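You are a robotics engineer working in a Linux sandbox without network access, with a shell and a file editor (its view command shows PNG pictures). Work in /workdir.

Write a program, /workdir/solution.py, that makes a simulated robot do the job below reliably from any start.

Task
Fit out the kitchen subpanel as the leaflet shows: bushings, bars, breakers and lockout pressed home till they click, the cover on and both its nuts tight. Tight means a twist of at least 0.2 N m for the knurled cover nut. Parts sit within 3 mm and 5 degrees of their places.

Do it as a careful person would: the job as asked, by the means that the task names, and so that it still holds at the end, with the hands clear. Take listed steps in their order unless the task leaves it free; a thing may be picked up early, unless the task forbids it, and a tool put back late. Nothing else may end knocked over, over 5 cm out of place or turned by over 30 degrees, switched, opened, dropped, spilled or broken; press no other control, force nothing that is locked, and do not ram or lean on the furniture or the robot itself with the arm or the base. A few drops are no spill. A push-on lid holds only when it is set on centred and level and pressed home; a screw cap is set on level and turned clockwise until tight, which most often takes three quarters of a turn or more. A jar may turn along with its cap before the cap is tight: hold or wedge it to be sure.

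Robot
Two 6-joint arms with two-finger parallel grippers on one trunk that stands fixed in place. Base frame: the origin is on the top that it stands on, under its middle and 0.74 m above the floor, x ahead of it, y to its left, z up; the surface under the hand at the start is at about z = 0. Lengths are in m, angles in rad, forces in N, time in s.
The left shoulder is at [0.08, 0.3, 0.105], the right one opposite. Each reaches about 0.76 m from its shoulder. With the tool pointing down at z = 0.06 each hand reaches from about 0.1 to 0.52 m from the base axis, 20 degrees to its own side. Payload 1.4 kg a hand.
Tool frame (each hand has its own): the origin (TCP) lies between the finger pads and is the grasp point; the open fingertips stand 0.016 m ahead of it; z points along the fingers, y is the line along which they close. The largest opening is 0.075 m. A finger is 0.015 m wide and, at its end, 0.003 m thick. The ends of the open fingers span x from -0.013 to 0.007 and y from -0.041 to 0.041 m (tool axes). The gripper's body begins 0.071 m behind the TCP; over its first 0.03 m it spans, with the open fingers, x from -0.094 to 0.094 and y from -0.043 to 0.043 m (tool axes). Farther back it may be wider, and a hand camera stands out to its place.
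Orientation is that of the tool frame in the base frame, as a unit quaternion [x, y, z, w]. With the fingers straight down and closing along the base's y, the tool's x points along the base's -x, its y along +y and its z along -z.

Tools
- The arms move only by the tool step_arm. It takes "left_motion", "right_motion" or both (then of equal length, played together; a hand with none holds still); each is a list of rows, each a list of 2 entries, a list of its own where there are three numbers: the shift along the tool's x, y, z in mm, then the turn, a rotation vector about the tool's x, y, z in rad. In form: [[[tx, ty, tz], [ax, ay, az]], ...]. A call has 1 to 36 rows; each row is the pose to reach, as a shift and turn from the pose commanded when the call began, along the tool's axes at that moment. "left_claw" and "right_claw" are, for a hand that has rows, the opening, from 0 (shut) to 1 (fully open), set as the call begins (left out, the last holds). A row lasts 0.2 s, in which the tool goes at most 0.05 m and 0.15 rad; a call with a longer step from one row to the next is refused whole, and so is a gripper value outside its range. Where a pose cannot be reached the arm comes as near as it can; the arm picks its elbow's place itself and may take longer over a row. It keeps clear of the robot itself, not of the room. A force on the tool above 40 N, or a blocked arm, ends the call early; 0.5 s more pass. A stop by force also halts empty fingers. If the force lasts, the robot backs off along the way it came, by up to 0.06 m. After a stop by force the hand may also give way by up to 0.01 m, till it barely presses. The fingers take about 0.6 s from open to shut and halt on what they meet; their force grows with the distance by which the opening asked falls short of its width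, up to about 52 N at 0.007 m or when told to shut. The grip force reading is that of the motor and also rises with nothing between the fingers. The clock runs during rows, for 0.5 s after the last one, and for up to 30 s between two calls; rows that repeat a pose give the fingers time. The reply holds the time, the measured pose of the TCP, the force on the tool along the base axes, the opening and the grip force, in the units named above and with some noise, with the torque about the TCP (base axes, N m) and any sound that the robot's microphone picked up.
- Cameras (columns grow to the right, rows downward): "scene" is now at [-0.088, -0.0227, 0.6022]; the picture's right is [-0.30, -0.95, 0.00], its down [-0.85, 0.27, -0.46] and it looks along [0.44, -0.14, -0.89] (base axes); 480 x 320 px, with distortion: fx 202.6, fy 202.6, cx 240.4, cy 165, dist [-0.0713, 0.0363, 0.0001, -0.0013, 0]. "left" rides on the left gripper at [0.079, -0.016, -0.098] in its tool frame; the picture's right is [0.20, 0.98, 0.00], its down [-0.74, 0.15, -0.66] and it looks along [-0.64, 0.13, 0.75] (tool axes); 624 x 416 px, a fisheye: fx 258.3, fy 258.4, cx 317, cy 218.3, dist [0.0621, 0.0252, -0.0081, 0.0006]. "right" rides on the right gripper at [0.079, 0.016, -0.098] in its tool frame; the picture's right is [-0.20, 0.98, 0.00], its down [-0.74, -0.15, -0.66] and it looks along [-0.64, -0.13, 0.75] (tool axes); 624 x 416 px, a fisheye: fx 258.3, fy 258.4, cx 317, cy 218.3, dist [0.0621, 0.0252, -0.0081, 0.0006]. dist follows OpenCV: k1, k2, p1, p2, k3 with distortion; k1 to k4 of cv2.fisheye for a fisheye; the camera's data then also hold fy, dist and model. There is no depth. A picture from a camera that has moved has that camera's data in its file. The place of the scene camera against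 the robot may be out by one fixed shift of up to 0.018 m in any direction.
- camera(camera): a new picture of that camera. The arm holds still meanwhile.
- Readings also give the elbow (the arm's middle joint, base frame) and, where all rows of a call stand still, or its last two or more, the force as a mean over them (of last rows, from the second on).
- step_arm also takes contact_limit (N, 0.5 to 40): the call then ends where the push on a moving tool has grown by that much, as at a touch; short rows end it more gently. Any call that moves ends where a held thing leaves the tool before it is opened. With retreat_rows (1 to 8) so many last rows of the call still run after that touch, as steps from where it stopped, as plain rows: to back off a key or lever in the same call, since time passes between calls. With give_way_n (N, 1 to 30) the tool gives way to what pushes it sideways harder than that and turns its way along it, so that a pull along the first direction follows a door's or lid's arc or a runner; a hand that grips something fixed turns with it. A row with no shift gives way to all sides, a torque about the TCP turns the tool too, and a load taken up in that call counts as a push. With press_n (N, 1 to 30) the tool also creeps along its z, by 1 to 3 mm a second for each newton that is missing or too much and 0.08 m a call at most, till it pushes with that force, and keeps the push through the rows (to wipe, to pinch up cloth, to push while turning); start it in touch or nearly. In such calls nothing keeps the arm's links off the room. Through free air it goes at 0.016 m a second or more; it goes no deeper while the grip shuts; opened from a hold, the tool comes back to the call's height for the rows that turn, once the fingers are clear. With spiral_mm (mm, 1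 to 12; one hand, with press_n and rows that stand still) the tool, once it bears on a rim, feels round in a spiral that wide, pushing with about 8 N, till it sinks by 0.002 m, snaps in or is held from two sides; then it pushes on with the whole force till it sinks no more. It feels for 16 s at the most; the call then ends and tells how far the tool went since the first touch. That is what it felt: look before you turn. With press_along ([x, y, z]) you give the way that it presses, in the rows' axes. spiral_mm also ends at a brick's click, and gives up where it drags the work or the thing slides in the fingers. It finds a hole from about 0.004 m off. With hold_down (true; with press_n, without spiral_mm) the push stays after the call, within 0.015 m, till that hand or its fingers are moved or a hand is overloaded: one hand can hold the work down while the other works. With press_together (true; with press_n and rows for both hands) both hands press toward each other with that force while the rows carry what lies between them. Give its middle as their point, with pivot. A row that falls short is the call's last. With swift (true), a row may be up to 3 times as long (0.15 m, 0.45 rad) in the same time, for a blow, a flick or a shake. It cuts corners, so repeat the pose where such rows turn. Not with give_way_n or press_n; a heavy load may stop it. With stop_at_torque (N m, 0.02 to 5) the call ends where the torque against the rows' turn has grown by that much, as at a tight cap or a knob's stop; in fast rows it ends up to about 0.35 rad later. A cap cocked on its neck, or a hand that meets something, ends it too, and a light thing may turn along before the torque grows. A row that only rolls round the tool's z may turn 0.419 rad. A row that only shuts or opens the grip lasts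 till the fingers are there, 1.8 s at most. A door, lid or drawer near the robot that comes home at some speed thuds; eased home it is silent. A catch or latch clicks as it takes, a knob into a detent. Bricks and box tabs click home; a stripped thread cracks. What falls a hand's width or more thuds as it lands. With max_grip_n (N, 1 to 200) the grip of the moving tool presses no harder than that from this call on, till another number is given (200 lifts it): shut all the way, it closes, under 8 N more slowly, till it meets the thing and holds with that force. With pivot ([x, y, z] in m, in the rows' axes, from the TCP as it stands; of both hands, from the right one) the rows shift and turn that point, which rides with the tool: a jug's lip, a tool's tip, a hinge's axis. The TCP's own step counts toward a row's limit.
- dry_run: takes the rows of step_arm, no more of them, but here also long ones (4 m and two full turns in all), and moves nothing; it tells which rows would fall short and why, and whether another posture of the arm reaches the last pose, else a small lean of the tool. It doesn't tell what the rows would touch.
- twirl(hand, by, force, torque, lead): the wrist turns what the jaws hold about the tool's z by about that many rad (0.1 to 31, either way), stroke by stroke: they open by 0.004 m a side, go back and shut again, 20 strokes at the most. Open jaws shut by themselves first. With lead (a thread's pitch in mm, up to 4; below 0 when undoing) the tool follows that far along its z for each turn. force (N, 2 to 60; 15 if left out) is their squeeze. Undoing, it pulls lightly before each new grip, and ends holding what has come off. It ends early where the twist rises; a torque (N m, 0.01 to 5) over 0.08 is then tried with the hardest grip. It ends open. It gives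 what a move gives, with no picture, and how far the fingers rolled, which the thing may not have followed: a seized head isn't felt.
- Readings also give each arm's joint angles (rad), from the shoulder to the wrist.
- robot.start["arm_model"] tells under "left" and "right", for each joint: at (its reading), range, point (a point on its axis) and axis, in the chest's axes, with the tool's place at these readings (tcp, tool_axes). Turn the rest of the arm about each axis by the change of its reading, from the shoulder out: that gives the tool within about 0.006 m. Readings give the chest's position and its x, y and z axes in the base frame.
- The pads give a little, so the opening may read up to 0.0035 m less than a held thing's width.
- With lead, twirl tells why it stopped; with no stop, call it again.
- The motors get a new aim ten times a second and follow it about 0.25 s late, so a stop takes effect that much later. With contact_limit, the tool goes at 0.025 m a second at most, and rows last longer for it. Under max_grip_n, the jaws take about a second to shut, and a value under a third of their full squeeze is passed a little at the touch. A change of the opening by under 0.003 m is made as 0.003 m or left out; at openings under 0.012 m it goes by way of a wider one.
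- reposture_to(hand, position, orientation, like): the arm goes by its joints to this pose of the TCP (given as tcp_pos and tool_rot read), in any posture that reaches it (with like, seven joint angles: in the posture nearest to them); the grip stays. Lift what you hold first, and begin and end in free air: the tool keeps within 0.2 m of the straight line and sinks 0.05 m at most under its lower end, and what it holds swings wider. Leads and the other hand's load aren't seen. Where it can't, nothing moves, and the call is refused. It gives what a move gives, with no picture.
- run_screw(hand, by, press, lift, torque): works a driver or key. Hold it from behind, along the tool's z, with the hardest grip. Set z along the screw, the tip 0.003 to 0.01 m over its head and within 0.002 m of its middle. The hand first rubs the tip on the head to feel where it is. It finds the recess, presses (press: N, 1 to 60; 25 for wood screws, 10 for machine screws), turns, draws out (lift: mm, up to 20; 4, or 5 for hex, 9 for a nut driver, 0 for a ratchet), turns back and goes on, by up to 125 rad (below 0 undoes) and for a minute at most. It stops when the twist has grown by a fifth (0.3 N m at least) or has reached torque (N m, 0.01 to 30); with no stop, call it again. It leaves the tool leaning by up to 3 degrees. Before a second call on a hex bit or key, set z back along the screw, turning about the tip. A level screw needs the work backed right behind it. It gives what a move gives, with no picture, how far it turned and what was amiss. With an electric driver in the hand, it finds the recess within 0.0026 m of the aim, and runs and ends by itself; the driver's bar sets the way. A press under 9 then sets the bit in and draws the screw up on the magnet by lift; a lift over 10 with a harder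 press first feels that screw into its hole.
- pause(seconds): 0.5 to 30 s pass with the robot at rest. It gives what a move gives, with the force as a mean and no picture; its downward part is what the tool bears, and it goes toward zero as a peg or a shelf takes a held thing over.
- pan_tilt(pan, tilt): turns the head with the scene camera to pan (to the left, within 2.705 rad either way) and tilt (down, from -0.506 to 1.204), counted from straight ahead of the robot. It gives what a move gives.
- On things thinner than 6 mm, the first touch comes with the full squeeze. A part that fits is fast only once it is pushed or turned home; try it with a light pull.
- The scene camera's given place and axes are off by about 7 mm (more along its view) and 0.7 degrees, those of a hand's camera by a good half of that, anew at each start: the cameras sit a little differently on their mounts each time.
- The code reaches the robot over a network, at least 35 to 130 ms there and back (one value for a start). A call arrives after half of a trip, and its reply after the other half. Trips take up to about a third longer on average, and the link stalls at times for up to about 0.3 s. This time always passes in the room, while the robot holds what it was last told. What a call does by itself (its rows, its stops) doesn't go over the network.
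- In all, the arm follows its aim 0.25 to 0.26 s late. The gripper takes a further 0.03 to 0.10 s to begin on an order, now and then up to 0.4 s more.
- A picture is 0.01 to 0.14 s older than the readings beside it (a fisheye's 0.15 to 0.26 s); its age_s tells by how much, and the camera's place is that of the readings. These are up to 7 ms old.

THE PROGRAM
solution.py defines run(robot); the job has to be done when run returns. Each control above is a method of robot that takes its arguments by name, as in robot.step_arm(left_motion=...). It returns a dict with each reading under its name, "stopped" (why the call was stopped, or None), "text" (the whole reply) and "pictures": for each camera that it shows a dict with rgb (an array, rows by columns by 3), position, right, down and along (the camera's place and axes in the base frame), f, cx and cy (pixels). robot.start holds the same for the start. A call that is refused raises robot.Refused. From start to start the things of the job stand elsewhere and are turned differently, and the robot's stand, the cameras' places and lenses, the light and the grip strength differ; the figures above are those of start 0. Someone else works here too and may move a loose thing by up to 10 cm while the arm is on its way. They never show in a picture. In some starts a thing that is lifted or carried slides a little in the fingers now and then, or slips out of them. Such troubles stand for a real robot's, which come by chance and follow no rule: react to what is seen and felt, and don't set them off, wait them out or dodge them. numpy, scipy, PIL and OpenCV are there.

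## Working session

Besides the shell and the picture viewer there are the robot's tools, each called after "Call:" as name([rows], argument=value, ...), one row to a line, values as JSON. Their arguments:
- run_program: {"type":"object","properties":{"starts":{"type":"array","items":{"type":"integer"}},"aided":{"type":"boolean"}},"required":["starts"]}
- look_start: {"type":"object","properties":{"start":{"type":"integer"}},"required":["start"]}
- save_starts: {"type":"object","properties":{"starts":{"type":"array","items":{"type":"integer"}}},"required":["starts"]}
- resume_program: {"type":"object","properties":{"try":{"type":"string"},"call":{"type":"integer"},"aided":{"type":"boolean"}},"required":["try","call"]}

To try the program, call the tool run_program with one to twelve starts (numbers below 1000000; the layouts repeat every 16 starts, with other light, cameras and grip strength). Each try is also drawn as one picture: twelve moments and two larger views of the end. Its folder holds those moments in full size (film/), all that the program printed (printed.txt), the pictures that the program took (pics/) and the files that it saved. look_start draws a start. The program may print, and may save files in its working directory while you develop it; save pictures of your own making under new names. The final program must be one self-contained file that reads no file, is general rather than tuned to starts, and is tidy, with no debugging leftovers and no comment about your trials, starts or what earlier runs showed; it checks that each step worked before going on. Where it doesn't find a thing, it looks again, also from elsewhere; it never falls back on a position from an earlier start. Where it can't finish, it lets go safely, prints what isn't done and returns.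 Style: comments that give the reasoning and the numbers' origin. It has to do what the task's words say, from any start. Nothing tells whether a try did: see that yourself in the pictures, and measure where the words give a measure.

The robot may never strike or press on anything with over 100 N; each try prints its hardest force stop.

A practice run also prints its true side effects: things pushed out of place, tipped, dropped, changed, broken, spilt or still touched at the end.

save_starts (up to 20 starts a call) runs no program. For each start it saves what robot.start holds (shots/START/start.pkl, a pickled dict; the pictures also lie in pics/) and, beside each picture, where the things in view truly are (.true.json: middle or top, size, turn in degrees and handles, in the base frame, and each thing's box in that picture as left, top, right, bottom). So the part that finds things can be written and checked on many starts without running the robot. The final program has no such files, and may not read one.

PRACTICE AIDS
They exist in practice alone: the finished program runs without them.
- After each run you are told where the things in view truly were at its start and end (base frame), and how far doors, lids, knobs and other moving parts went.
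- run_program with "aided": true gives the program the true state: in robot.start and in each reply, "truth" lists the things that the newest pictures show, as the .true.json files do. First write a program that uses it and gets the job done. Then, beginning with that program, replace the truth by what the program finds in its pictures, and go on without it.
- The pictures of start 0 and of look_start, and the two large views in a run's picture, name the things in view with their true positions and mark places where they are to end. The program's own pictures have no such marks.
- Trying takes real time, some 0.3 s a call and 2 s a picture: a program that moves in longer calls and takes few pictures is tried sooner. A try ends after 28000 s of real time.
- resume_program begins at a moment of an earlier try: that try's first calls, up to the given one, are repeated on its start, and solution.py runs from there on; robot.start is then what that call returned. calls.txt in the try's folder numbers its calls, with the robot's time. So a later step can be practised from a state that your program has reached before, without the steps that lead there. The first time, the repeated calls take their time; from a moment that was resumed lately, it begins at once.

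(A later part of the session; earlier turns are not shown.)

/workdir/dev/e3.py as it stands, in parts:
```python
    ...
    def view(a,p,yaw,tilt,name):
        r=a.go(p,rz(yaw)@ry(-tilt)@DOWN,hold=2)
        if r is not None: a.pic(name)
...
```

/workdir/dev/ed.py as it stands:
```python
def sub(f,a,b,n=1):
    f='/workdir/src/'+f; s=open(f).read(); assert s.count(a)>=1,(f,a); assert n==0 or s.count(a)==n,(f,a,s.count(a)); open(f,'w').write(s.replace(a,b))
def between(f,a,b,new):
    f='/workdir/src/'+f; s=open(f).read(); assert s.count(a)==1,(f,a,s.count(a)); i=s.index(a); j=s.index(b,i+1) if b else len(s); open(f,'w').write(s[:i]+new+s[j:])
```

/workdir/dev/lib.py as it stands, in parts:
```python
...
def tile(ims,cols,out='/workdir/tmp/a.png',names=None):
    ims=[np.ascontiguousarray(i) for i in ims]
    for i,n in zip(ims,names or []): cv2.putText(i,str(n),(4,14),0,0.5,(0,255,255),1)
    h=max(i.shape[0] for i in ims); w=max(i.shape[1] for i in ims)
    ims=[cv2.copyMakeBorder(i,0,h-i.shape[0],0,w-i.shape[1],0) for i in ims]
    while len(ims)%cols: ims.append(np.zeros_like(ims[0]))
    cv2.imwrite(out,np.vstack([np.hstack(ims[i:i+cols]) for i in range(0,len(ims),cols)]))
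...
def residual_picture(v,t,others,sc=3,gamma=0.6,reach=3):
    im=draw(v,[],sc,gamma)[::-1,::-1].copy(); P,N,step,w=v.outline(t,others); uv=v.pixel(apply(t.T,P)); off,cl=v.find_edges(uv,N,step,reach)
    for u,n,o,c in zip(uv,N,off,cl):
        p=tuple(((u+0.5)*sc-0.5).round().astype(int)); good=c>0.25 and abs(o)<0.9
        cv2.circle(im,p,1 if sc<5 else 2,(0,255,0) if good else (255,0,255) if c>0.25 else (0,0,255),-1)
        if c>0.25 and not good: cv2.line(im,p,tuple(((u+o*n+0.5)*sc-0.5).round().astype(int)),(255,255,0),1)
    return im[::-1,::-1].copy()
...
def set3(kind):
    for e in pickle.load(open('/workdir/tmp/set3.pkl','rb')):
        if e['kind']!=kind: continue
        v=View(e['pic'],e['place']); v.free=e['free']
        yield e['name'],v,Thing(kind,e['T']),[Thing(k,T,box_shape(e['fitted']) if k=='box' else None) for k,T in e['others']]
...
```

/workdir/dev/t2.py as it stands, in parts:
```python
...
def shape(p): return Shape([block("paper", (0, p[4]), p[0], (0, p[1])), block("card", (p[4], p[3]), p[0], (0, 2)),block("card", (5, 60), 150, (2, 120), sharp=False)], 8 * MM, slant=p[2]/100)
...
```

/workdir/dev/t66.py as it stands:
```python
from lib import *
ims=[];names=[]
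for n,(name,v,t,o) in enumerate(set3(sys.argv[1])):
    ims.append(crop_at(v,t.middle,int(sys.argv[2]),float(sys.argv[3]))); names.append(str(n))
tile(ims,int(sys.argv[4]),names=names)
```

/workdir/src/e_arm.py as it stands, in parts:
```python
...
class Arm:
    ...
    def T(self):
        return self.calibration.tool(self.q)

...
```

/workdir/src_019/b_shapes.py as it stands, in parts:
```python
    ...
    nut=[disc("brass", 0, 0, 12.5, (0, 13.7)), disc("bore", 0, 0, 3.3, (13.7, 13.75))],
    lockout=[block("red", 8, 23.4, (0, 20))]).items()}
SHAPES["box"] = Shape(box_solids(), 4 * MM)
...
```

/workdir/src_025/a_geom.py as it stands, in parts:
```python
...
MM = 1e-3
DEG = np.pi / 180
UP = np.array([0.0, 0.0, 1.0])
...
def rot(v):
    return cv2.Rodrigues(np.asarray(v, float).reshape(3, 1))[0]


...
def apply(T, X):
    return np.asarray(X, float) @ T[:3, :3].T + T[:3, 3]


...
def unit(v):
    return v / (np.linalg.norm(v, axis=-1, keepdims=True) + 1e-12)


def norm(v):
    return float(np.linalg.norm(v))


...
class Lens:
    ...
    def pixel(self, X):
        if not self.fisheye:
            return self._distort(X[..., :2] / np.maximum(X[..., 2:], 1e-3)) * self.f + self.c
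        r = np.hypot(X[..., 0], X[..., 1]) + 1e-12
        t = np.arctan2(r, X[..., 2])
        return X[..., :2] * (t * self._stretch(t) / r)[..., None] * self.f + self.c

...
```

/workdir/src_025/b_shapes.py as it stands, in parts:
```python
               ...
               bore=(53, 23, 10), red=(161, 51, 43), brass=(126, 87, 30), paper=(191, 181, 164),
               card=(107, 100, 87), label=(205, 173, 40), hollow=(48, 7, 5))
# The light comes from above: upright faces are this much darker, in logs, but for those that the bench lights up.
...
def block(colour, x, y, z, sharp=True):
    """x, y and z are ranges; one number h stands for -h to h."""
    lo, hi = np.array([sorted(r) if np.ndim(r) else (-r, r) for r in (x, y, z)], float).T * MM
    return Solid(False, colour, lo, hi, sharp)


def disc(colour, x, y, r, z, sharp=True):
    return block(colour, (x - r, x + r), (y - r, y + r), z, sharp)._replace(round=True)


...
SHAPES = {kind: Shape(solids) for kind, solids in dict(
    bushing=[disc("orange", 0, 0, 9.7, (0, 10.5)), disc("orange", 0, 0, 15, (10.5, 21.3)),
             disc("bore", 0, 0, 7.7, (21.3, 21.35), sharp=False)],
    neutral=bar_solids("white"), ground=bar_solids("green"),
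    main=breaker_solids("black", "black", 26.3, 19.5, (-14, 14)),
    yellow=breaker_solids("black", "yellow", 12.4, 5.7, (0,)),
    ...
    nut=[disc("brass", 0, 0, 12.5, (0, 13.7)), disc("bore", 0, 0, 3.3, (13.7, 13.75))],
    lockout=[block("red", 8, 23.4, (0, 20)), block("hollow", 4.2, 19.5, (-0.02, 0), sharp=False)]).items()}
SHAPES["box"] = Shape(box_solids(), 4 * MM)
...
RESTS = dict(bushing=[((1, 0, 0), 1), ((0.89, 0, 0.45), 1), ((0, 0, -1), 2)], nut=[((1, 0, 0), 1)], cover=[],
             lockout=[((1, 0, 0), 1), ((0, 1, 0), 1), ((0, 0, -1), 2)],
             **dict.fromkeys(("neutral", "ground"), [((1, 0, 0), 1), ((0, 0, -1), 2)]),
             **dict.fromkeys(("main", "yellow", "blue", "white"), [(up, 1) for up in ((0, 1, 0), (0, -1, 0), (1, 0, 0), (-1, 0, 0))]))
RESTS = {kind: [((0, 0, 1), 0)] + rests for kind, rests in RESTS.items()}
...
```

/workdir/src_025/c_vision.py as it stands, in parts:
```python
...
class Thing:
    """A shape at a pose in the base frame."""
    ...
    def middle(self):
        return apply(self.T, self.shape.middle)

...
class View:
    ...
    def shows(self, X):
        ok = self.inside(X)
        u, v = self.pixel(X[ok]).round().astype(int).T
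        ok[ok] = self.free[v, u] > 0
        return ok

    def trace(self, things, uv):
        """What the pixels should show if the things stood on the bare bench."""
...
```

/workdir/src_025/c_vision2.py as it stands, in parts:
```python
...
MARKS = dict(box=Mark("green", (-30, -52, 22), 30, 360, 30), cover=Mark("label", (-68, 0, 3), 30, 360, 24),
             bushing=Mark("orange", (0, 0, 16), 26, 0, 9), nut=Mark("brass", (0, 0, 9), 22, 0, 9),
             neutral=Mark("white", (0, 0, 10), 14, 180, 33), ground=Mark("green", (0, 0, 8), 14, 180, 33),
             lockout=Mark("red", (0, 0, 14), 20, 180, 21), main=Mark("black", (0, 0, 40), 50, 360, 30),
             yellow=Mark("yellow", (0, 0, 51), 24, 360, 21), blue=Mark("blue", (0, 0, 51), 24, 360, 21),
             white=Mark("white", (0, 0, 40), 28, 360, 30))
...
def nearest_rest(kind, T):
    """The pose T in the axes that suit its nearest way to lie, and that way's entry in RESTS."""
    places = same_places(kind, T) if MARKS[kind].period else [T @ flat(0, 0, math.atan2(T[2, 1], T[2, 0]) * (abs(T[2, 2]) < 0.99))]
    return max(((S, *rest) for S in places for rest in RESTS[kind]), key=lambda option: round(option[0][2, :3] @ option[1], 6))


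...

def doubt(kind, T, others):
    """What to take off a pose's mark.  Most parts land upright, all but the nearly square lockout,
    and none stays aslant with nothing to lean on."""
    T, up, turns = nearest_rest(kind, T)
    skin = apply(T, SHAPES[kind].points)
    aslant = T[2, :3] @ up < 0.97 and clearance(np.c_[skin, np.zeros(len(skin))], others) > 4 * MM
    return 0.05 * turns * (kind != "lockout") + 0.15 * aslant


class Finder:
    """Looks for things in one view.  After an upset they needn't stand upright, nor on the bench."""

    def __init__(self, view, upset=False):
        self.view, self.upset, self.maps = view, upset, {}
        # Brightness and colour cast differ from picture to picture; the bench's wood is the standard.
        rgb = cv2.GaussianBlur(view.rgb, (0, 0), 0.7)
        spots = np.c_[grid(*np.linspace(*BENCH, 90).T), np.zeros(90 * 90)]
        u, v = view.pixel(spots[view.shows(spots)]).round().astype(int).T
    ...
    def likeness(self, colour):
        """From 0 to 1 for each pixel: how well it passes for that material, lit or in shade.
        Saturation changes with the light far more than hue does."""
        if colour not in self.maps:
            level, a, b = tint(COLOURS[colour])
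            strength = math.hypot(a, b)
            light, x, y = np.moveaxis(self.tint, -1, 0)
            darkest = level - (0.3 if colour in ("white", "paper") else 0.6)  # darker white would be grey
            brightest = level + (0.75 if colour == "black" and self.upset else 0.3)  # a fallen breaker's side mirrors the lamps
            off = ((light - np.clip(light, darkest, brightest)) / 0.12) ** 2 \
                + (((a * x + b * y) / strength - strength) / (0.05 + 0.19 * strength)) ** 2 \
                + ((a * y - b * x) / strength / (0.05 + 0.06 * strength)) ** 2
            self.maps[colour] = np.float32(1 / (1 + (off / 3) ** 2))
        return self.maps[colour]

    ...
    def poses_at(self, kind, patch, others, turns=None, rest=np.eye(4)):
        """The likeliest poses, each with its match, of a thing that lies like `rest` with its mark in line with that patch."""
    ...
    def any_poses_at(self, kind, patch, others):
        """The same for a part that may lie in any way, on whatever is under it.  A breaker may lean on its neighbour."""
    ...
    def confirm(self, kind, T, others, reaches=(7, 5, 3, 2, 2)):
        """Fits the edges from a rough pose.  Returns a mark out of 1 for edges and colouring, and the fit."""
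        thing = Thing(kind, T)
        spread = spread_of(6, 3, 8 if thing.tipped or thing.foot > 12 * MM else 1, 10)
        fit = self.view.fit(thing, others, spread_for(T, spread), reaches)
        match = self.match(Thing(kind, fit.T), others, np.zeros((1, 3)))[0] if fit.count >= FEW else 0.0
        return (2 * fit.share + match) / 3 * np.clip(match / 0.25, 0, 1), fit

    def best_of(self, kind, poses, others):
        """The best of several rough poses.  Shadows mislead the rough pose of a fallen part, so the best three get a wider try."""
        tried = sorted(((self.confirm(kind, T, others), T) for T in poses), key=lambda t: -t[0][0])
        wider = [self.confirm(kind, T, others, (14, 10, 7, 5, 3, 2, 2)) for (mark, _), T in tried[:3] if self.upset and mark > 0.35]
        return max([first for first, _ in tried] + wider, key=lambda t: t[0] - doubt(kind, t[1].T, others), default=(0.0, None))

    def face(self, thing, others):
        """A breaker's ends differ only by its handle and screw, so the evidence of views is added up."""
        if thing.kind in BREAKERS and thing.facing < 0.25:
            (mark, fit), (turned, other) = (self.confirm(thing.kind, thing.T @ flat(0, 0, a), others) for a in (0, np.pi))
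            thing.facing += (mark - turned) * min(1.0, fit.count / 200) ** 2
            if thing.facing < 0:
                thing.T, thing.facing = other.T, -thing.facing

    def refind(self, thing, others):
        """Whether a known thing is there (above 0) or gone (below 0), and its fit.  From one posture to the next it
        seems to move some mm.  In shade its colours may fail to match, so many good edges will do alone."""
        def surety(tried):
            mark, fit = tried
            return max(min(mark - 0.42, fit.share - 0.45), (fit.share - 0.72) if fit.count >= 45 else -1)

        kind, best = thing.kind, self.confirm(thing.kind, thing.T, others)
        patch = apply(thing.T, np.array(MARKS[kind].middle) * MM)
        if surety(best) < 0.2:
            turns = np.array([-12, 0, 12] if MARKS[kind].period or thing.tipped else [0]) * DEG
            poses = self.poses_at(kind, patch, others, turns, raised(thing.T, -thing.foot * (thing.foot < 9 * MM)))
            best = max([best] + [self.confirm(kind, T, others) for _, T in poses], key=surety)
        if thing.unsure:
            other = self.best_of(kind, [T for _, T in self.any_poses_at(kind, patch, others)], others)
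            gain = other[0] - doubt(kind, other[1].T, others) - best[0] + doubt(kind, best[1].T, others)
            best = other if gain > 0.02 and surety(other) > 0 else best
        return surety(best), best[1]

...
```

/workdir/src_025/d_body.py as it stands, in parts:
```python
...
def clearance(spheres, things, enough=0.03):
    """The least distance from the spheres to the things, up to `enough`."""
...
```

View /workdir/tmp/a.png

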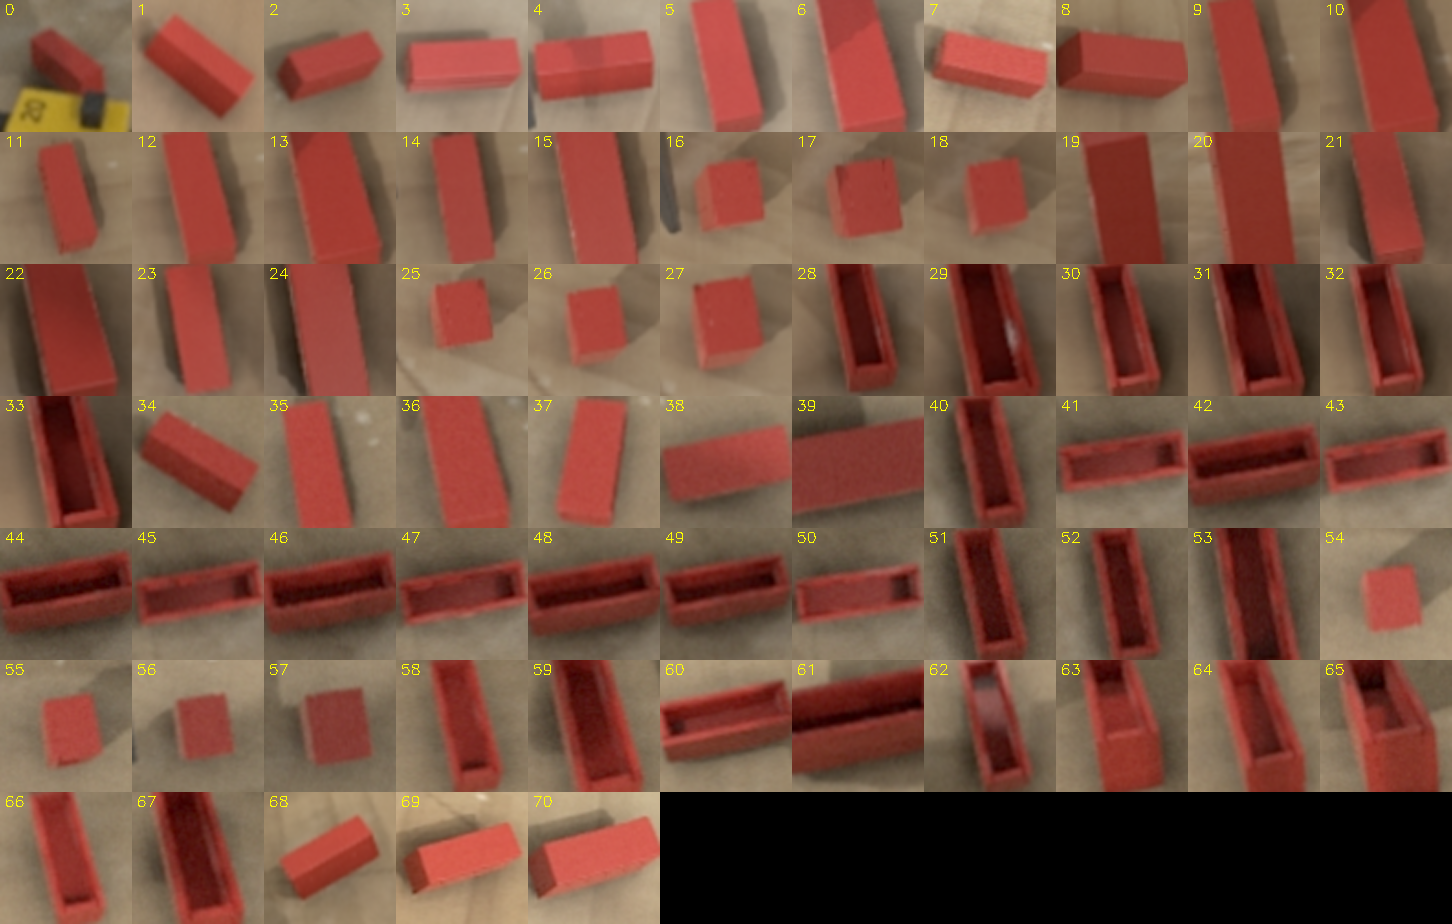

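```bash
cd /workdir/dev && python t66.py bushing 24 1.7 18
```

```text
(no output)
```

View /workdir/tmp/a.png

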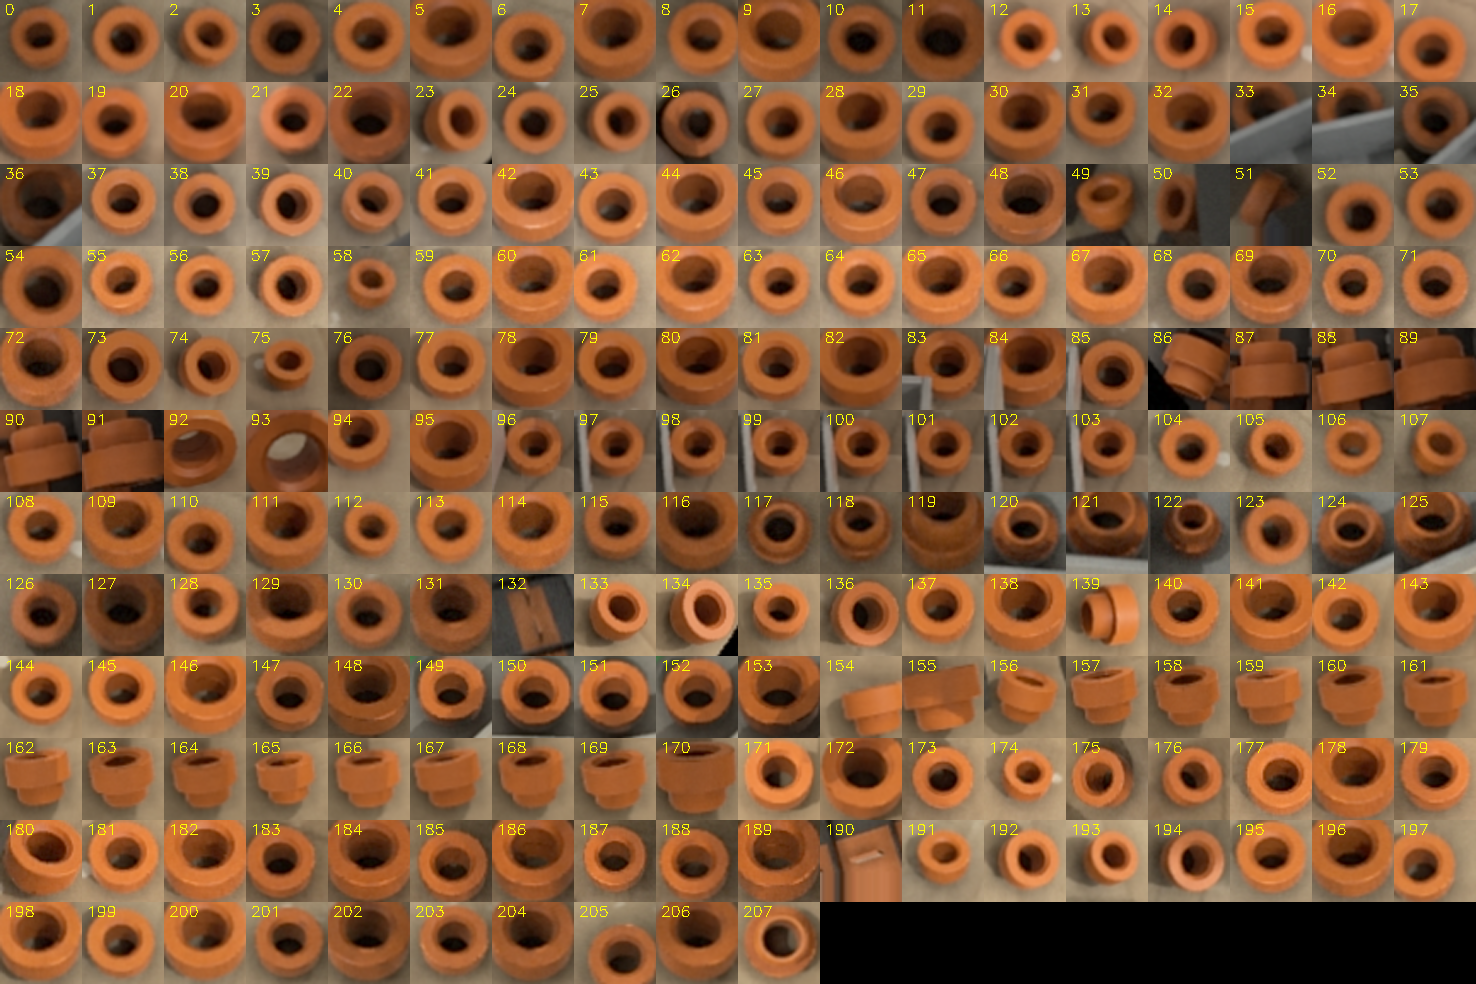

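```bash
cd /workdir/dev && cat > t67.py <<'EOF'
from lib import *
def groove(view,thing,lines,others):
    X=apply(thing.T,lines); ok=view.shows(X.reshape(-1,3)).reshape(X.shape[:2]).all(1)
    if ok.sum()<4: return np.nan
    uv=view.pixel(X[ok]); L=map_coordinates(view.light,np.moveaxis(uv,-1,0)[::-1],order=1,mode='nearest')
    d=np.minimum(np.maximum.accumulate(L,1),np.maximum.accumulate(L[:,::-1],1)[:,::-1])-L
    return np.median(d.max(1))
kind=sys.argv[1]; res=[]
for n,(name,v,t,o) in enumerate(set3(kind)):
    F=Finder(v,True); eye=v.place[:3,3]
    if kind=='lockout':
        m,fit=F.confirm(kind,t.T,o); T=fit.T; out=[]
        for nrm,ax,h,c in (((0,0,1),0,7.5,(0,0,20)),((0,0,-1),0,7.5,(0,0,0)),((1,0,0),2,9.5,(8,0,10)),((-1,0,0),2,9.5,(-8,0,10))):
            lines=np.array([[np.array(c)+np.eye(3)[ax]*s+(0,y,0) for s in np.linspace(-h,h,15)] for y in np.linspace(-17,17,9)])*MM
            cos=unit(eye-apply(T,np.array(c)*MM))@T[:3,:3]@nrm
            if cos>0.3: out.append(f"{nrm} cos {cos:.2f} g {groove(v,Thing(kind,T),lines,o):.3f}")
        print(n,name,round(m,2),round(norm(eye-t.middle),2),' | '.join(out))
    else:
        ps=F.poses_at(kind,apply(t.T,np.array(MARKS[kind].middle)*MM),o); m,fit=F.best_of(kind,[T for _,T in ps],o); T=fit.T
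        lines=np.array([[(r*np.cos(a),r*np.sin(a),21.3) for r in np.linspace(7,14.3,12)] for a in np.arange(0,360,20)*DEG])*MM
        res.append((groove(v,Thing(kind,T),lines,o),n,round(m,2),round(Thing(kind,T).foot/MM,1)))
if res:
    up=[r for r in res if r[1] in (117,118,119,120,121,122,124,125,207)]; print('flipped',[(round(float(r[0]),3),)+r[1:] for r in up])
    rest=sorted([r for r in res if r not in up and not(86<=r[1]<=93 or r[1]==139 or 154<=r[1]<=170)],key=lambda r:-np.nan_to_num(r[0])); print([(round(float(r[0]),3),)+r[1:] for r in rest[:25]])
EOF
python t67.py lockout; python t67.py bushing
```

```text
0 19_33:11 0.91 0.33 (0, 0, 1) cos 0.64 g 0.000 | (1, 0, 0) cos 0.43 g 0.077
1 19_34:7 0.96 0.3 (0, 0, 1) cos 0.71 g 0.010 | (1, 0, 0) cos 0.67 g 0.310
2 19_36:7 0.95 0.29 (0, 0, 1) cos 0.76 g 0.013 | (-1, 0, 0) cos 0.32 g 0.113
3 19_47:12 0.86 0.26 (0, 0, 1) cos 0.91 g 0.014
4 19_47:21 0.97 0.24 (0, 0, 1) cos 0.80 g 0.029 | (-1, 0, 0) cos 0.56 g 0.222
5 19_47:120 0.97 0.21 (0, 0, 1) cos 0.92 g 0.015
6 19_47:121 0.9 0.16 (0, 0, 1) cos 0.86 g 0.045
7 24_101:11 0.91 0.27 (0, 0, 1) cos 0.88 g 0.023 | (-1, 0, 0) cos 0.36 g 0.197
8 24_106:10 0.96 0.27 (0, 0, 1) cos 0.77 g 0.019 | (-1, 0, 0) cos 0.32 g 0.098
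9 24_106:278 0.96 0.21 (0, 0, 1) cos 0.91 g 0.015
10 24_106:279 0.93 0.16 (0, 0, 1) cos 0.84 g 0.024
11 24_106:282 0.91 0.28 (0, 0, 1) cos 0.93 g 0.012
12 24_106:283 0.94 0.21 (0, 0, 1) cos 0.91 g 0.016
13 24_106:284 0.87 0.16 (0, 0, 1) cos 0.84 g 0.037
14 24_106:287 0.84 0.22 (0, 0, -1) cos 1.00 g 0.019
15 24_106:288 0.83 0.16 (0, 0, -1) cos 1.00 g 0.024
16 24_106:292 0.87 0.2 
17 24_106:293 0.9 0.18 
18 24_106:294 0.82 0.2 
19 24_106:295 0.9 0.17 (0, 0, 1) cos 0.82 g 0.130
20 24_106:296 0.87 0.15 (0, 0, 1) cos 0.89 g 0.129
21 24_106:300 0.96 0.21 (0, 0, 1) cos 0.91 g 0.026
22 24_106:301 0.86 0.16 (0, 0, 1) cos 0.83 g 0.068
23 24_106:304 0.83 0.22 (0, 0, -1) cos 0.99 g 0.007
24 24_106:305 0.83 0.16 (0, 0, -1) cos 1.00 g 0.005
25 24_106:309 0.91 0.2 
26 24_106:310 0.0 0.2 
27 24_106:311 0.71 0.18 
28 24_106:315 0.77 0.21 (0, 0, 1) cos 0.90 g 0.777
29 24_106:316 0.74 0.16 (0, 0, 1) cos 0.84 g 0.789
30 24_106:333 0.69 0.21 (0, 0, 1) cos 0.91 g 0.708
31 24_106:334 0.67 0.16 (0, 0, 1) cos 0.84 g 0.824
32 24_106:364 0.69 0.21 (0, 0, 1) cos 0.91 g 0.814
33 24_106:365 0.74 0.16 (0, 0, 1) cos 0.84 g 0.898
34 25_114:11 0.96 0.26 (0, 0, 1) cos 0.80 g 0.021 | (1, 0, 0) cos 0.56 g 0.281
35 25_114:265 0.96 0.21 (0, 0, 1) cos 0.92 g 0.025
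36 25_114:266 0.97 0.16 (0, 0, 1) cos 0.85 g 0.039
37 25_114:269 0.97 0.23 (1, 0, 0) cos 0.94 g 0.031
38 25_114:270 0.97 0.22 (1, 0, 0) cos 1.00 g 0.058
39 25_114:271 0.97 0.17 (1, 0, 0) cos 0.99 g 0.048
40 25_114:275 0.79 0.21 (0, 0, -1) cos 0.92 g 0.760
41 25_114:278 0.94 0.22 (0, 0, 1) cos 0.99 g 0.236
42 25_114:279 0.76 0.21 (0, 0, 1) cos 0.92 g 0.980 | (1, 0, 0) cos 0.34 g 0.027
43 25_114:280 0.9 0.22 (0, 0, 1) cos 0.99 g 0.304
44 25_114:281 0.79 0.21 (0, 0, -1) cos 0.93 g 0.998 | (-1, 0, 0) cos 0.32 g 0.004
45 25_114:282 0.94 0.22 (0, 0, 1) cos 0.99 g 0.263
46 25_114:283 0.81 0.21 (0, 0, -1) cos 0.93 g 0.946 | (-1, 0, 0) cos 0.32 g 0.003
47 25_114:284 0.84 0.22 (0, 0, 1) cos 0.99 g 0.335
48 25_114:285 0.72 0.21 (0, 0, 1) cos 0.92 g 0.995 | (1, 0, 0) cos 0.34 g 0.004
49 25_114:287 0.71 0.23 (0, 0, -1) cos 0.97 g 0.637
50 25_114:288 0.89 0.22 (0, 0, 1) cos 1.00 g 0.230
51 25_114:289 0.74 0.21 (0, 0, 1) cos 0.92 g 0.771
52 25_114:290 0.91 0.22 (0, 0, -1) cos 0.98 g 0.780
53 25_114:291 0.9 0.17 (0, 0, -1) cos 0.99 g 0.737
54 25_114:295 0.88 0.21 
55 25_114:296 0.0 0.21 
56 25_114:298 0.69 0.21 
57 25_114:299 0.95 0.18 
58 25_114:303 0.9 0.21 (0, 0, 1) cos 0.91 g 0.445
59 25_114:304 0.76 0.16 (0, 0, -1) cos 0.81 g 0.774
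60 25_114:307 0.76 0.21 (0, 0, 1) cos 0.91 g 0.698 | (1, 0, 0) cos 0.35 g 0.112
61 25_114:308 0.76 0.16 (0, 0, 1) cos 0.85 g 1.076 | (1, 0, 0) cos 0.45 g 0.049
62 25_114:311 0.71 0.21 (0, 0, 1) cos 0.94 g 0.363
63 25_114:314 0.88 0.18 (0, 0, -1) cos 0.56 g 0.766
64 25_114:315 0.87 0.19 (0, 0, 1) cos 0.71 g 0.770
65 25_114:316 0.76 0.15 (0, 0, 1) cos 0.47 g 0.858
66 25_114:320 0.9 0.21 (0, 0, 1) cos 0.91 g 0.474
67 25_114:321 0.67 0.16 (0, 0, 1) cos 0.84 g 0.756
68 25_115:8 0.96 0.3 (0, 0, 1) cos 0.76 g 0.017 | (-1, 0, 0) cos 0.61 g 0.301
69 25_120:12 0.91 0.28 (0, 0, 1) cos 0.86 g 0.023
70 25_124:7 0.9 0.26 (0, 0, 1) cos 0.84 g 0.020
flipped [(0.075, 117, np.float64(0.79), np.float64(-9.0)), (0.078, 118, np.float64(0.64), np.float64(-8.9)), (0.117, 119, np.float64(0.68), np.float64(-10.9)), (0.044, 120, np.float64(0.75), np.float64(3.1)), (0.081, 121, np.float64(0.69), np.float64(2.8)), (0.041, 122, np.float64(0.68), np.float64(2.1)), (0.043, 124, np.float64(0.67), np.float64(1.2)), (0.073, 125, np.float64(0.82), np.float64(2.8)), (0.09, 207, np.float64(0.85), np.float64(-7.7))]
[(0.024, 178, np.float64(0.85), np.float64(1.8)), (0.022, 184, np.float64(0.88), np.float64(-0.6)), (0.018, 146, np.float64(0.86), np.float64(-0.4)), (0.018, 148, np.float64(0.85), np.float64(-1.1)), (0.017, 182, np.float64(0.88), np.float64(0.3)), (0.017, 60, np.float64(0.9), np.float64(-0.9)), (0.016, 186, np.float64(0.83), np.float64(-1.5)), (0.014, 114, np.float64(0.89), np.float64(-0.8)), (0.014, 141, np.float64(0.85), np.float64(-0.3)), (0.013, 189, np.float64(0.86), np.float64(-1.7)), (0.013, 200, np.float64(0.86), np.float64(-0.5)), (0.013, 180, np.float64(0.88), np.float64(-0.5)), (0.013, 36, np.float64(0.75), np.float64(0.5)), (0.012, 69, np.float64(0.92), np.float64(-0.9)), (0.012, 138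, np.float64(0.87), np.float64(0.8)), (0.012, 65, np.float64(0.89), np.float64(0.4)), (0.011, 95, np.float64(0.87), np.float64(0.3)), (0.011, 196, np.float64(0.85), np.float64(3.5)), (0.01, 127, np.float64(0.68), np.float64(-2.9)), (0.01, 206, np.float64(0.9), np.float64(0.5)), (0.01, 143, np.float64(0.86), np.float64(-0.3)), (0.01, 177, np.float64(0.88), np.float64(1.3)), (0.009, 131, np.float64(0.84), np.float64(-0.6)), (0.009, 80, np.float64(0.78), np.float64(0.3)), (0.009, 48, np.float64(0.85), np.float64(-0.2))]
```

```bash
cd /workdir/dev && cat > /tmp/p1.py <<'EOF'
from ed import *
sub('b_shapes.py','''             disc("bore", 0, 0, 7.7, (21.3, 21.35), sharp=False)],''','''             disc("bore", 0, 0, 7.7, (21.3, 21.35), sharp=False), disc("bore", 0, 0, 7.7, (-0.05, 0), sharp=False)],''')
between('c_vision2.py','def doubt(kind, T, others):','class Finder:','''def across(middle, way):
    return np.array([[np.add(middle, (0, y, 0)) + np.multiply(way, s) for s in np.linspace(-7.2, 7.2, 15)] for y in np.linspace(-17, 17, 9)]) * MM


# Upside down, a bushing or a lockout has nearly the same outline, but shows a dark groove where it should be plain.
# For each face that tells: its normal, lines across it, whether it has a groove, and the depth in log brightness
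# that lies midway between what plain and grooved faces show.
TELLING = dict(bushing=[(UP, np.array([np.linspace((7, 0, 21.3), (14.3, 0, 21.3), 12) @ rot(UP * a * DEG) for a in range(0, 360, 20)]) * MM, False, 0.033)],
               lockout=[(UP * s, across((0, 0, 10 + 10 * s), (1, 0, 0)), s < 0, 0.18) for s in (1, -1)]
               + [((s, 0, 0), across((8 * s, 0, 10), UP), False, 0.18) for s in (1, -1)])


''')
sub('c_vision2.py','''    def best_of(self, kind, poses, others):''','''    def belied(self, kind, T, others):
        """From 0 to 1: how plainly the face that is seen most squarely isn't the one that it should be."""
        sight = unit(self.view.place[:3, 3] - apply(T, SHAPES[kind].middle)) @ T[:3, :3]
        normal, lines, grooved, depth = max(TELLING[kind], key=lambda face: sight @ face[0])
        X = apply(T, lines.reshape(-1, 3))
        uv = self.view.pixel(X)
        shown = self.view.shows(X) & (self.view.trace([Thing(kind, T)] + others, uv).thing == 0)
        light = map_coordinates(self.view.light, uv.T[::-1], order=1, mode="nearest").reshape(len(lines), -1)[shown.reshape(len(lines), -1).all(1)]
        if sight @ normal < 0.45 or len(light) < 4:
            return 0.0
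        banks = np.minimum(np.maximum.accumulate(light, 1), np.maximum.accumulate(light[:, ::-1], 1)[:, ::-1])
        groove = np.clip((np.median((banks - light).max(1)) / depth - 0.7) / 0.6, 0, 1)
        return 1 - groove if grooved else groove

    def doubt(self, kind, T, others):
        """What to take off a pose's mark.  Most parts land upright, all but the nearly square lockout;
        none stays aslant with nothing to lean on, and none is sunk in the bench."""
        if not self.upset or kind not in RESTS:
            return 0.0
        T, up, turns = nearest_rest(kind, T)
        skin = apply(T, SHAPES[kind].points)
        aslant = T[2, :3] @ up < 0.97 and clearance(np.c_[skin, np.zeros(len(skin))], others) > 4 * MM
        return 0.05 * turns * (kind != "lockout") + 0.15 * aslant + 0.02 * max(0, -skin[:, 2].min() / MM - 5) \\
            + 0.25 * (kind in TELLING and self.belied(kind, T, others))

    def best_of(self, kind, poses, others):''')
sub('c_vision2.py','t[0] - doubt(kind, t[1].T, others)','t[0] - self.doubt(kind, t[1].T, others)')
between('c_vision2.py','        if thing.unsure:\n','        return surety(best), best[1]','''        doubt = self.doubt(kind, best[1].T, others)
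        if thing.unsure or doubt > 0.2:
            other = self.best_of(kind, [T for _, T in self.any_poses_at(kind, patch, others)], others)
            gain = other[0] - self.doubt(kind, other[1].T, others) - best[0] + doubt
            alike = kind == "lockout" and abs(other[1].T[:3, 2] @ best[1].T[:3, 2]) > 0.9  # only its hollow can tell these apart
            best = other if gain > (0.12 if alike else 0.02) and surety(other) > 0 else best
''')
EOF
PYTHONPATH=. python /tmp/p1.py; grep -n "doubt" ../src/*.py *.py | head -20
cat > t68.py <<'EOF'
from lib import *
kind=sys.argv[1]; only=eval(sys.argv[2]) if len(sys.argv)>2 else None
for n,(name,v,t,o) in enumerate(set3(kind)):
    if only is not None and n not in only: continue
    F=Finder(v,True); patch=apply(t.T,np.array(MARKS[kind].middle)*MM)
    m,fit=F.best_of(kind,[T for _,T in F.any_poses_at(kind,patch,o)],o)
    S,up,turns=nearest_rest(kind,fit.T); print(f"{n}:{m:.2f}/{F.doubt(kind,fit.T,o):.2f} {tuple(np.round(up,1).tolist())} f{Thing(kind,fit.T).foot/MM:.0f}",end=' | ',flush=True)
EOF
(python t68.py lockout > /tmp/l.txt &  python t68.py bushing "list(range(0,208,5))+list(range(117,128))+[207,86,87,139,154,156,157,169]" > /tmp/b.txt; wait); cat /tmp/l.txt; echo; echo; cat /tmp/b.txt
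```

```text
../src/c_vision2.py:210:    def doubt(self, kind, T, others):
../src/c_vision2.py:225:        return max([first for first, _ in tried] + wider, key=lambda t: t[0] - self.doubt(kind, t[1].T, others), default=(0.0, None))
../src/c_vision2.py:248:        doubt = self.doubt(kind, best[1].T, others)
../src/c_vision2.py:249:        if thing.unsure or doubt > 0.2:
../src/c_vision2.py:251:            gain = other[0] - self.doubt(kind, other[1].T, others) - best[0] + doubt
0:0.91/0.00 (0, 0, 1) f-0 | 1:0.96/0.00 (0, 0, 1) f-0 | 2:0.95/0.00 (0, 0, 1) f0 | 3:0.86/0.00 (0, 0, 1) f-1 | 4:0.97/0.00 (0, 0, 1) f2 | 5:0.96/0.00 (0, 0, 1) f1 | 6:0.91/0.00 (0, 0, 1) f1 | 7:0.91/0.00 (0, 0, 1) f-0 | 8:0.96/0.00 (0, 0, 1) f0 | 9:0.96/0.00 (0, 0, 1) f1 | 10:0.93/0.00 (0, 0, 1) f1 | 11:0.91/0.00 (0, 0, 1) f0 | 12:0.94/0.00 (0, 0, 1) f1 | 13:0.90/0.00 (0, 0, 1) f0 | 14:0.97/0.00 (0, 0, 1) f2 | 15:0.96/0.00 (0, 0, 1) f1 | 16:0.89/0.00 (0, 1, 0) f0 | 17:0.90/0.00 (0, 1, 0) f-0 | 18:0.95/0.00 (0, 1, 0) f-0 | 19:0.90/0.00 (0, 1, 0) f-1 | 20:0.87/0.00 (0, 1, 0) f0 | 21:0.97/0.00 (0, 0, 1) f-1 | 22:0.86/0.00 (0, 0, 1) f-1 | 23:0.97/0.00 (0, 0, 1) f1 | 24:0.96/0.00 (0, 0, 1) f-1 | 25:0.94/0.00 (0, 1, 0) f1 | 26:0.53/0.00 (0, 1, 0) f-0 | 27:0.83/0.00 (0, 1, 0) f0 | 28:0.87/0.00 (0, 0, -1) f-2 | 29:0.80/0.00 (0, 0, -1) f-1 | 30:0.75/0.00 (0, 0, -1) f-1 | 31:0.77/0.00 (0, 0, -1) f-2 | 32:0.77/0.00 (0, 0, -1) f-4 | 33:0.81/0.00 (0, 0, -1) f-1 | 34:0.96/0.00 (0, 0, 1) f0 | 35:0.95/0.00 (0, 0, 1) f3 | 36:0.97/0.00 (0, 0, 1) f2 | 37:0.97/0.00 (1, 0, 0) f2 | 38:0.97/0.00 (1, 0, 0) f4 | 39:0.97/0.00 (1, 0, 0) f4 | 40:0.81/0.00 (0, 0, -1) f-1 | 41:0.80/0.01 (0, 0, -1) f-6 | 42:0.88/0.00 (0, 0, -1) f1 | 43:0.81/0.00 (0, 0, -1) f-1 | 44:0.82/0.00 (0, 0, -1) f-2 | 45:0.88/0.00 (0, 0, -1) f-0 | 46:0.79/0.00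 (0, 0, -1) f-0 | 47:0.78/0.00 (0, 0, -1) f-1 | 48:0.86/0.00 (0, 0, -1) f1 | 49:0.71/0.00 (0, 0, -1) f-3 | 50:0.86/0.21 (0, 0, 1) f1 | 51:0.89/0.00 (0, 0, -1) f-2 | 52:0.91/0.00 (0, 0, -1) f-2 | 53:0.90/0.00 (0, 0, -1) f1 | 54:0.90/0.00 (0, 1, 0) f-1 | 55:0.90/0.00 (0, 1, 0) f-0 | 56:0.00/0.00 (0, 1, 0) f-1 | 57:0.96/0.00 (0, 1, 0) f-1 | 58:0.81/0.00 (0, 0, -1) f-2 | 59:0.73/0.00 (0, 0, -1) f-1 | 60:0.76/0.00 (0, 0, -1) f-1 | 61:0.87/0.00 (0, 0, -1) f1 | 62:0.74/0.00 (0, 0, -1) f-3 | 63:0.90/0.00 (0, 0, -1) f-2 | 64:0.87/0.00 (0, 0, -1) f-1 | 65:0.69/0.00 (0, 0, -1) f-1 | 66:0.90/0.25 (0, 0, 1) f-0 | 67:0.88/0.00 (0, 0, -1) f-1 | 68:0.96/0.00 (0, 0, 1) f2 | 69:0.91/0.00 (0, 0, 1) f0 | 70:0.91/0.00 (0, 0, 1) f3 | 

0:0.92/0.00 (0, 0, 1) f-0 | 5:0.89/0.00 (0, 0, 1) f1 | 10:0.85/0.00 (0, 0, 1) f-2 | 15:0.92/0.00 (0, 0, 1) f-1 | 20:0.89/0.00 (0, 0, 1) f-2 | 25:0.82/0.00 (0, 0, 1) f-1 | 30:0.83/0.00 (0, 0, 1) f-1 | 35:0.69/0.00 (0, 0, 1) f-0 | 40:0.90/0.00 (0, 0, 1) f-0 | 45:0.91/0.00 (0, 0, 1) f-1 | 50:0.80/0.00 (0, 0, 1) f0 | 55:0.90/0.00 (0, 0, 1) f1 | 60:0.90/0.00 (0, 0, 1) f-1 | 65:0.89/0.00 (0, 0, 1) f0 | 70:0.92/0.00 (0, 0, 1) f-2 | 75:0.85/0.00 (0, 0, 1) f-2 | 80:0.78/0.00 (0, 0, 1) f0 | 85:0.76/0.00 (0, 0, 1) f-0 | 86:0.58/0.00 (0, 0, 1) f23 | 87:0.57/0.05 (0.9, 0.0, 0.4) f17 | 90:0.59/0.05 (1, 0, 0) f20 | 95:0.87/0.00 (0, 0, 1) f0 | 100:0.79/0.00 (0, 0, 1) f1 | 105:0.82/0.00 (0, 0, 1) f-1 | 110:0.86/0.00 (0, 0, 1) f0 | 115:0.87/0.00 (0, 0, 1) f-2 | 117:0.84/0.10 (0, 0, -1) f-2 | 118:0.77/0.10 (0, 0, -1) f-4 | 119:0.69/0.10 (0, 0, -1) f-5 | 120:0.65/0.10 (0, 0, -1) f16 | 121:0.65/0.10 (0, 0, -1) f15 | 122:0.67/0.10 (0, 0, -1) f14 | 123:0.85/0.00 (0, 0, 1) f0 | 124:0.65/0.10 (0, 0, -1) f16 | 125:0.78/0.10 (0, 0, -1) f14 | 126:0.75/0.00 (0, 0, 1) f-1 | 127:0.68/0.00 (0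, 0, 1) f-3 | 130:0.85/0.00 (0, 0, 1) f0 | 135:0.86/0.00 (0, 0, 1) f-1 | 139:0.75/0.05 (1, 0, 0) f-1 | 140:0.90/0.00 (0, 0, 1) f-1 | 145:0.90/0.00 (0, 0, 1) f-1 | 150:0.80/0.05 (0.9, 0.0, 0.4) f3 | 154:0.80/0.05 (1, 0, 0) f-1 | 155:0.76/0.05 (1, 0, 0) f1 | 156:0.80/0.05 (0.9, 0.0, 0.4) f-4 | 157:0.76/0.05 (0.9, 0.0, 0.4) f-3 | 160:0.75/0.05 (0.9, 0.0, 0.4) f-2 | 165:0.77/0.05 (0.9, 0.0, 0.4) f-1 | 169:0.74/0.05 (0.9, 0.0, 0.4) f-4 | 170:0.75/0.05 (0.9, 0.0, 0.4) f-3 | 175:0.80/0.00 (0, 0, 1) f-1 | 180:0.88/0.00 (0, 0, 1) f-0 | 185:0.83/0.00 (0, 0, 1) f-1 | 190:0.50/0.05 (0.9, 0.0, 0.4) f17 | 195:0.86/0.00 (0, 0, 1) f3 | 200:0.86/0.00 (0, 0, 1) f-0 | 205:0.86/0.00 (0, 0, 1) f-0 | 207:0.88/0.10 (0, 0, -1) f2 | 
```

```bash
cd /workdir/dev && cat > /tmp/p1.py <<'EOF'
from ed import *
sub('b_shapes.py','''lockout=[block("red", 8, 23.4, (0, 20)), block("hollow", 4.2, 19.5, (-0.02, 0), sharp=False)]''','''lockout=[block("red", 8, 23.4, (0, 20))]''')
sub('b_shapes.py',''', hollow=(48, 7, 5))''',''')''')
sub('c_vision2.py','''            darkest = level - (0.3 if colour in ("white", "paper") else 0.6)  # darker white would be grey
''','''            # Darker white would be grey; the lockout's hollow is in deep shade.
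            darkest = level - dict(white=0.3, paper=0.3, red=1.5).get(colour, 0.6)
''')
sub('c_vision2.py','0.05 * turns * (kind != "lockout")','(0.01 if kind == "lockout" else 0.05) * turns')
EOF
PYTHONPATH=. python /tmp/p1.py; cat > t69.py <<'EOF'
from lib import *
kind=sys.argv[1]; only=eval(sys.argv[2]); ims=[];names=[]
for n,(name,v,t,o) in enumerate(set3(kind)):
    if n not in only: continue
    F=Finder(v,True); patch=apply(t.T,np.array(MARKS[kind].middle)*MM)
    m,fit=F.best_of(kind,[T for _,T in F.any_poses_at(kind,patch,o)],o)
    th=Thing(kind,fit.T); u=v.pixel(th.middle[None])[0]; sc=3
    im=residual_picture(v,th,o,sc,0.75)[::-1,::-1]; im=cv2.getRectSubPix(im,(300,300),tuple(map(float,(u+0.5)*sc)))[::-1,::-1]
    ims.append(im); names.append(f"{n} {name} {m:.2f} {fit.T[2,:3].round(1)} f{th.foot/MM:.0f}")
tile(ims,4,names=names)
EOF
(python t68.py lockout > /tmp/l.txt &  python t69.py bushing "[86,87,90,149,150,151,153,190]"; wait); cat /tmp/l.txt
```

```text
0:0.91/0.00 (0, 0, 1) f-0 | 1:0.96/0.00 (0, 0, 1) f-0 | 2:0.95/0.00 (0, 0, 1) f0 | 3:0.90/0.01 (1, 0, 0) f-2 | 4:0.97/0.00 (0, 0, 1) f2 | 5:0.96/0.00 (0, 0, 1) f1 | 6:0.91/0.00 (0, 0, 1) f1 | 7:0.91/0.00 (0, 0, 1) f-0 | 8:0.97/0.00 (0, 0, 1) f0 | 9:0.96/0.00 (0, 0, 1) f1 | 10:0.93/0.00 (0, 0, 1) f1 | 11:0.91/0.00 (0, 0, 1) f0 | 12:0.94/0.00 (0, 0, 1) f1 | 13:0.90/0.00 (0, 0, 1) f0 | 14:0.97/0.00 (0, 0, 1) f2 | 15:0.96/0.00 (0, 0, 1) f1 | 16:0.89/0.01 (0, 1, 0) f0 | 17:0.90/0.01 (0, 1, 0) f-0 | 18:0.95/0.01 (0, 1, 0) f-0 | 19:0.90/0.01 (0, 1, 0) f-1 | 20:0.87/0.01 (0, 1, 0) f0 | 21:0.97/0.00 (0, 0, 1) f-1 | 22:0.86/0.00 (0, 0, 1) f-1 | 23:0.97/0.00 (0, 0, 1) f1 | 24:0.96/0.00 (0, 0, 1) f-1 | 25:0.94/0.01 (0, 1, 0) f1 | 26:0.85/0.01 (0, 1, 0) f0 | 27:0.82/0.01 (0, 1, 0) f0 | 28:0.90/0.02 (0, 0, -1) f-2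 | 29:0.80/0.02 (0, 0, -1) f-1 | 30:0.80/0.02 (0, 0, -1) f-1 | 31:0.80/0.02 (0, 0, -1) f-1 | 32:0.83/0.02 (0, 0, -1) f-4 | 33:0.85/0.02 (0, 0, -1) f-0 | 34:0.96/0.00 (0, 0, 1) f0 | 35:0.95/0.00 (0, 0, 1) f3 | 36:0.97/0.00 (0, 0, 1) f2 | 37:0.97/0.01 (1, 0, 0) f2 | 38:0.97/0.01 (1, 0, 0) f4 | 39:0.97/0.01 (1, 0, 0) f4 | 40:0.85/0.02 (0, 0, -1) f-1 | 41:0.90/0.03 (0, 0, -1) f-6 | 42:0.90/0.02 (0, 0, -1) f1 | 43:0.90/0.02 (0, 0, -1) f-1 | 44:0.81/0.02 (0, 0, -1) f-2 | 45:0.97/0.02 (0, 0, -1) f-0 | 46:0.82/0.02 (0, 0, -1) f0 | 47:0.86/0.02 (0, 0, -1) f-0 | 48:0.87/0.02 (0, 0, -1) f1 | 49:0.77/0.02 (0, 0, -1) f-3 | 50:0.91/0.06 (0, 0, -1) f1 | 51:0.92/0.02 (0, 0, -1) f-2 | 52:0.95/0.02 (0, 0, -1) f-2 | 53:0.97/0.02 (0, 0, -1) f1 | 54:0.90/0.01 (0, 1, 0) f-1 | 55:0.90/0.01 (0, 1, 0) f-0 | 56:0.00/0.01 (0, 1, 0) f-1 | 57:0.96/0.01 (0, 1, 0) f-1 | 58:0.91/0.02 (0, 0, -1) f-2 | 59:0.76/0.02 (0, 0, -1) f-1 | 60:0.81/0.02 (0, 0, -1) f-1 | 61:0.89/0.02 (0, 0, -1) f1 | 62:0.58/0.02 (0, 0, -1) f-0 | 63:0.93/0.02 (0, 0, -1) f-1 | 64:0.90/0.02 (0, 0, -1) f-1 | 65:0.74/0.02 (0, 0, -1) f-1 | 66:0.93/0.02 (0, 0, -1) f-1 | 67:0.91/0.02 (0, 0, -1) f-1 | 68:0.96/0.00 (0, 0, 1) f2 | 69:0.91/0.00 (0, 0, 1) f0 | 70:0.91/0.00 (0, 0, 1) f3 | 
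```

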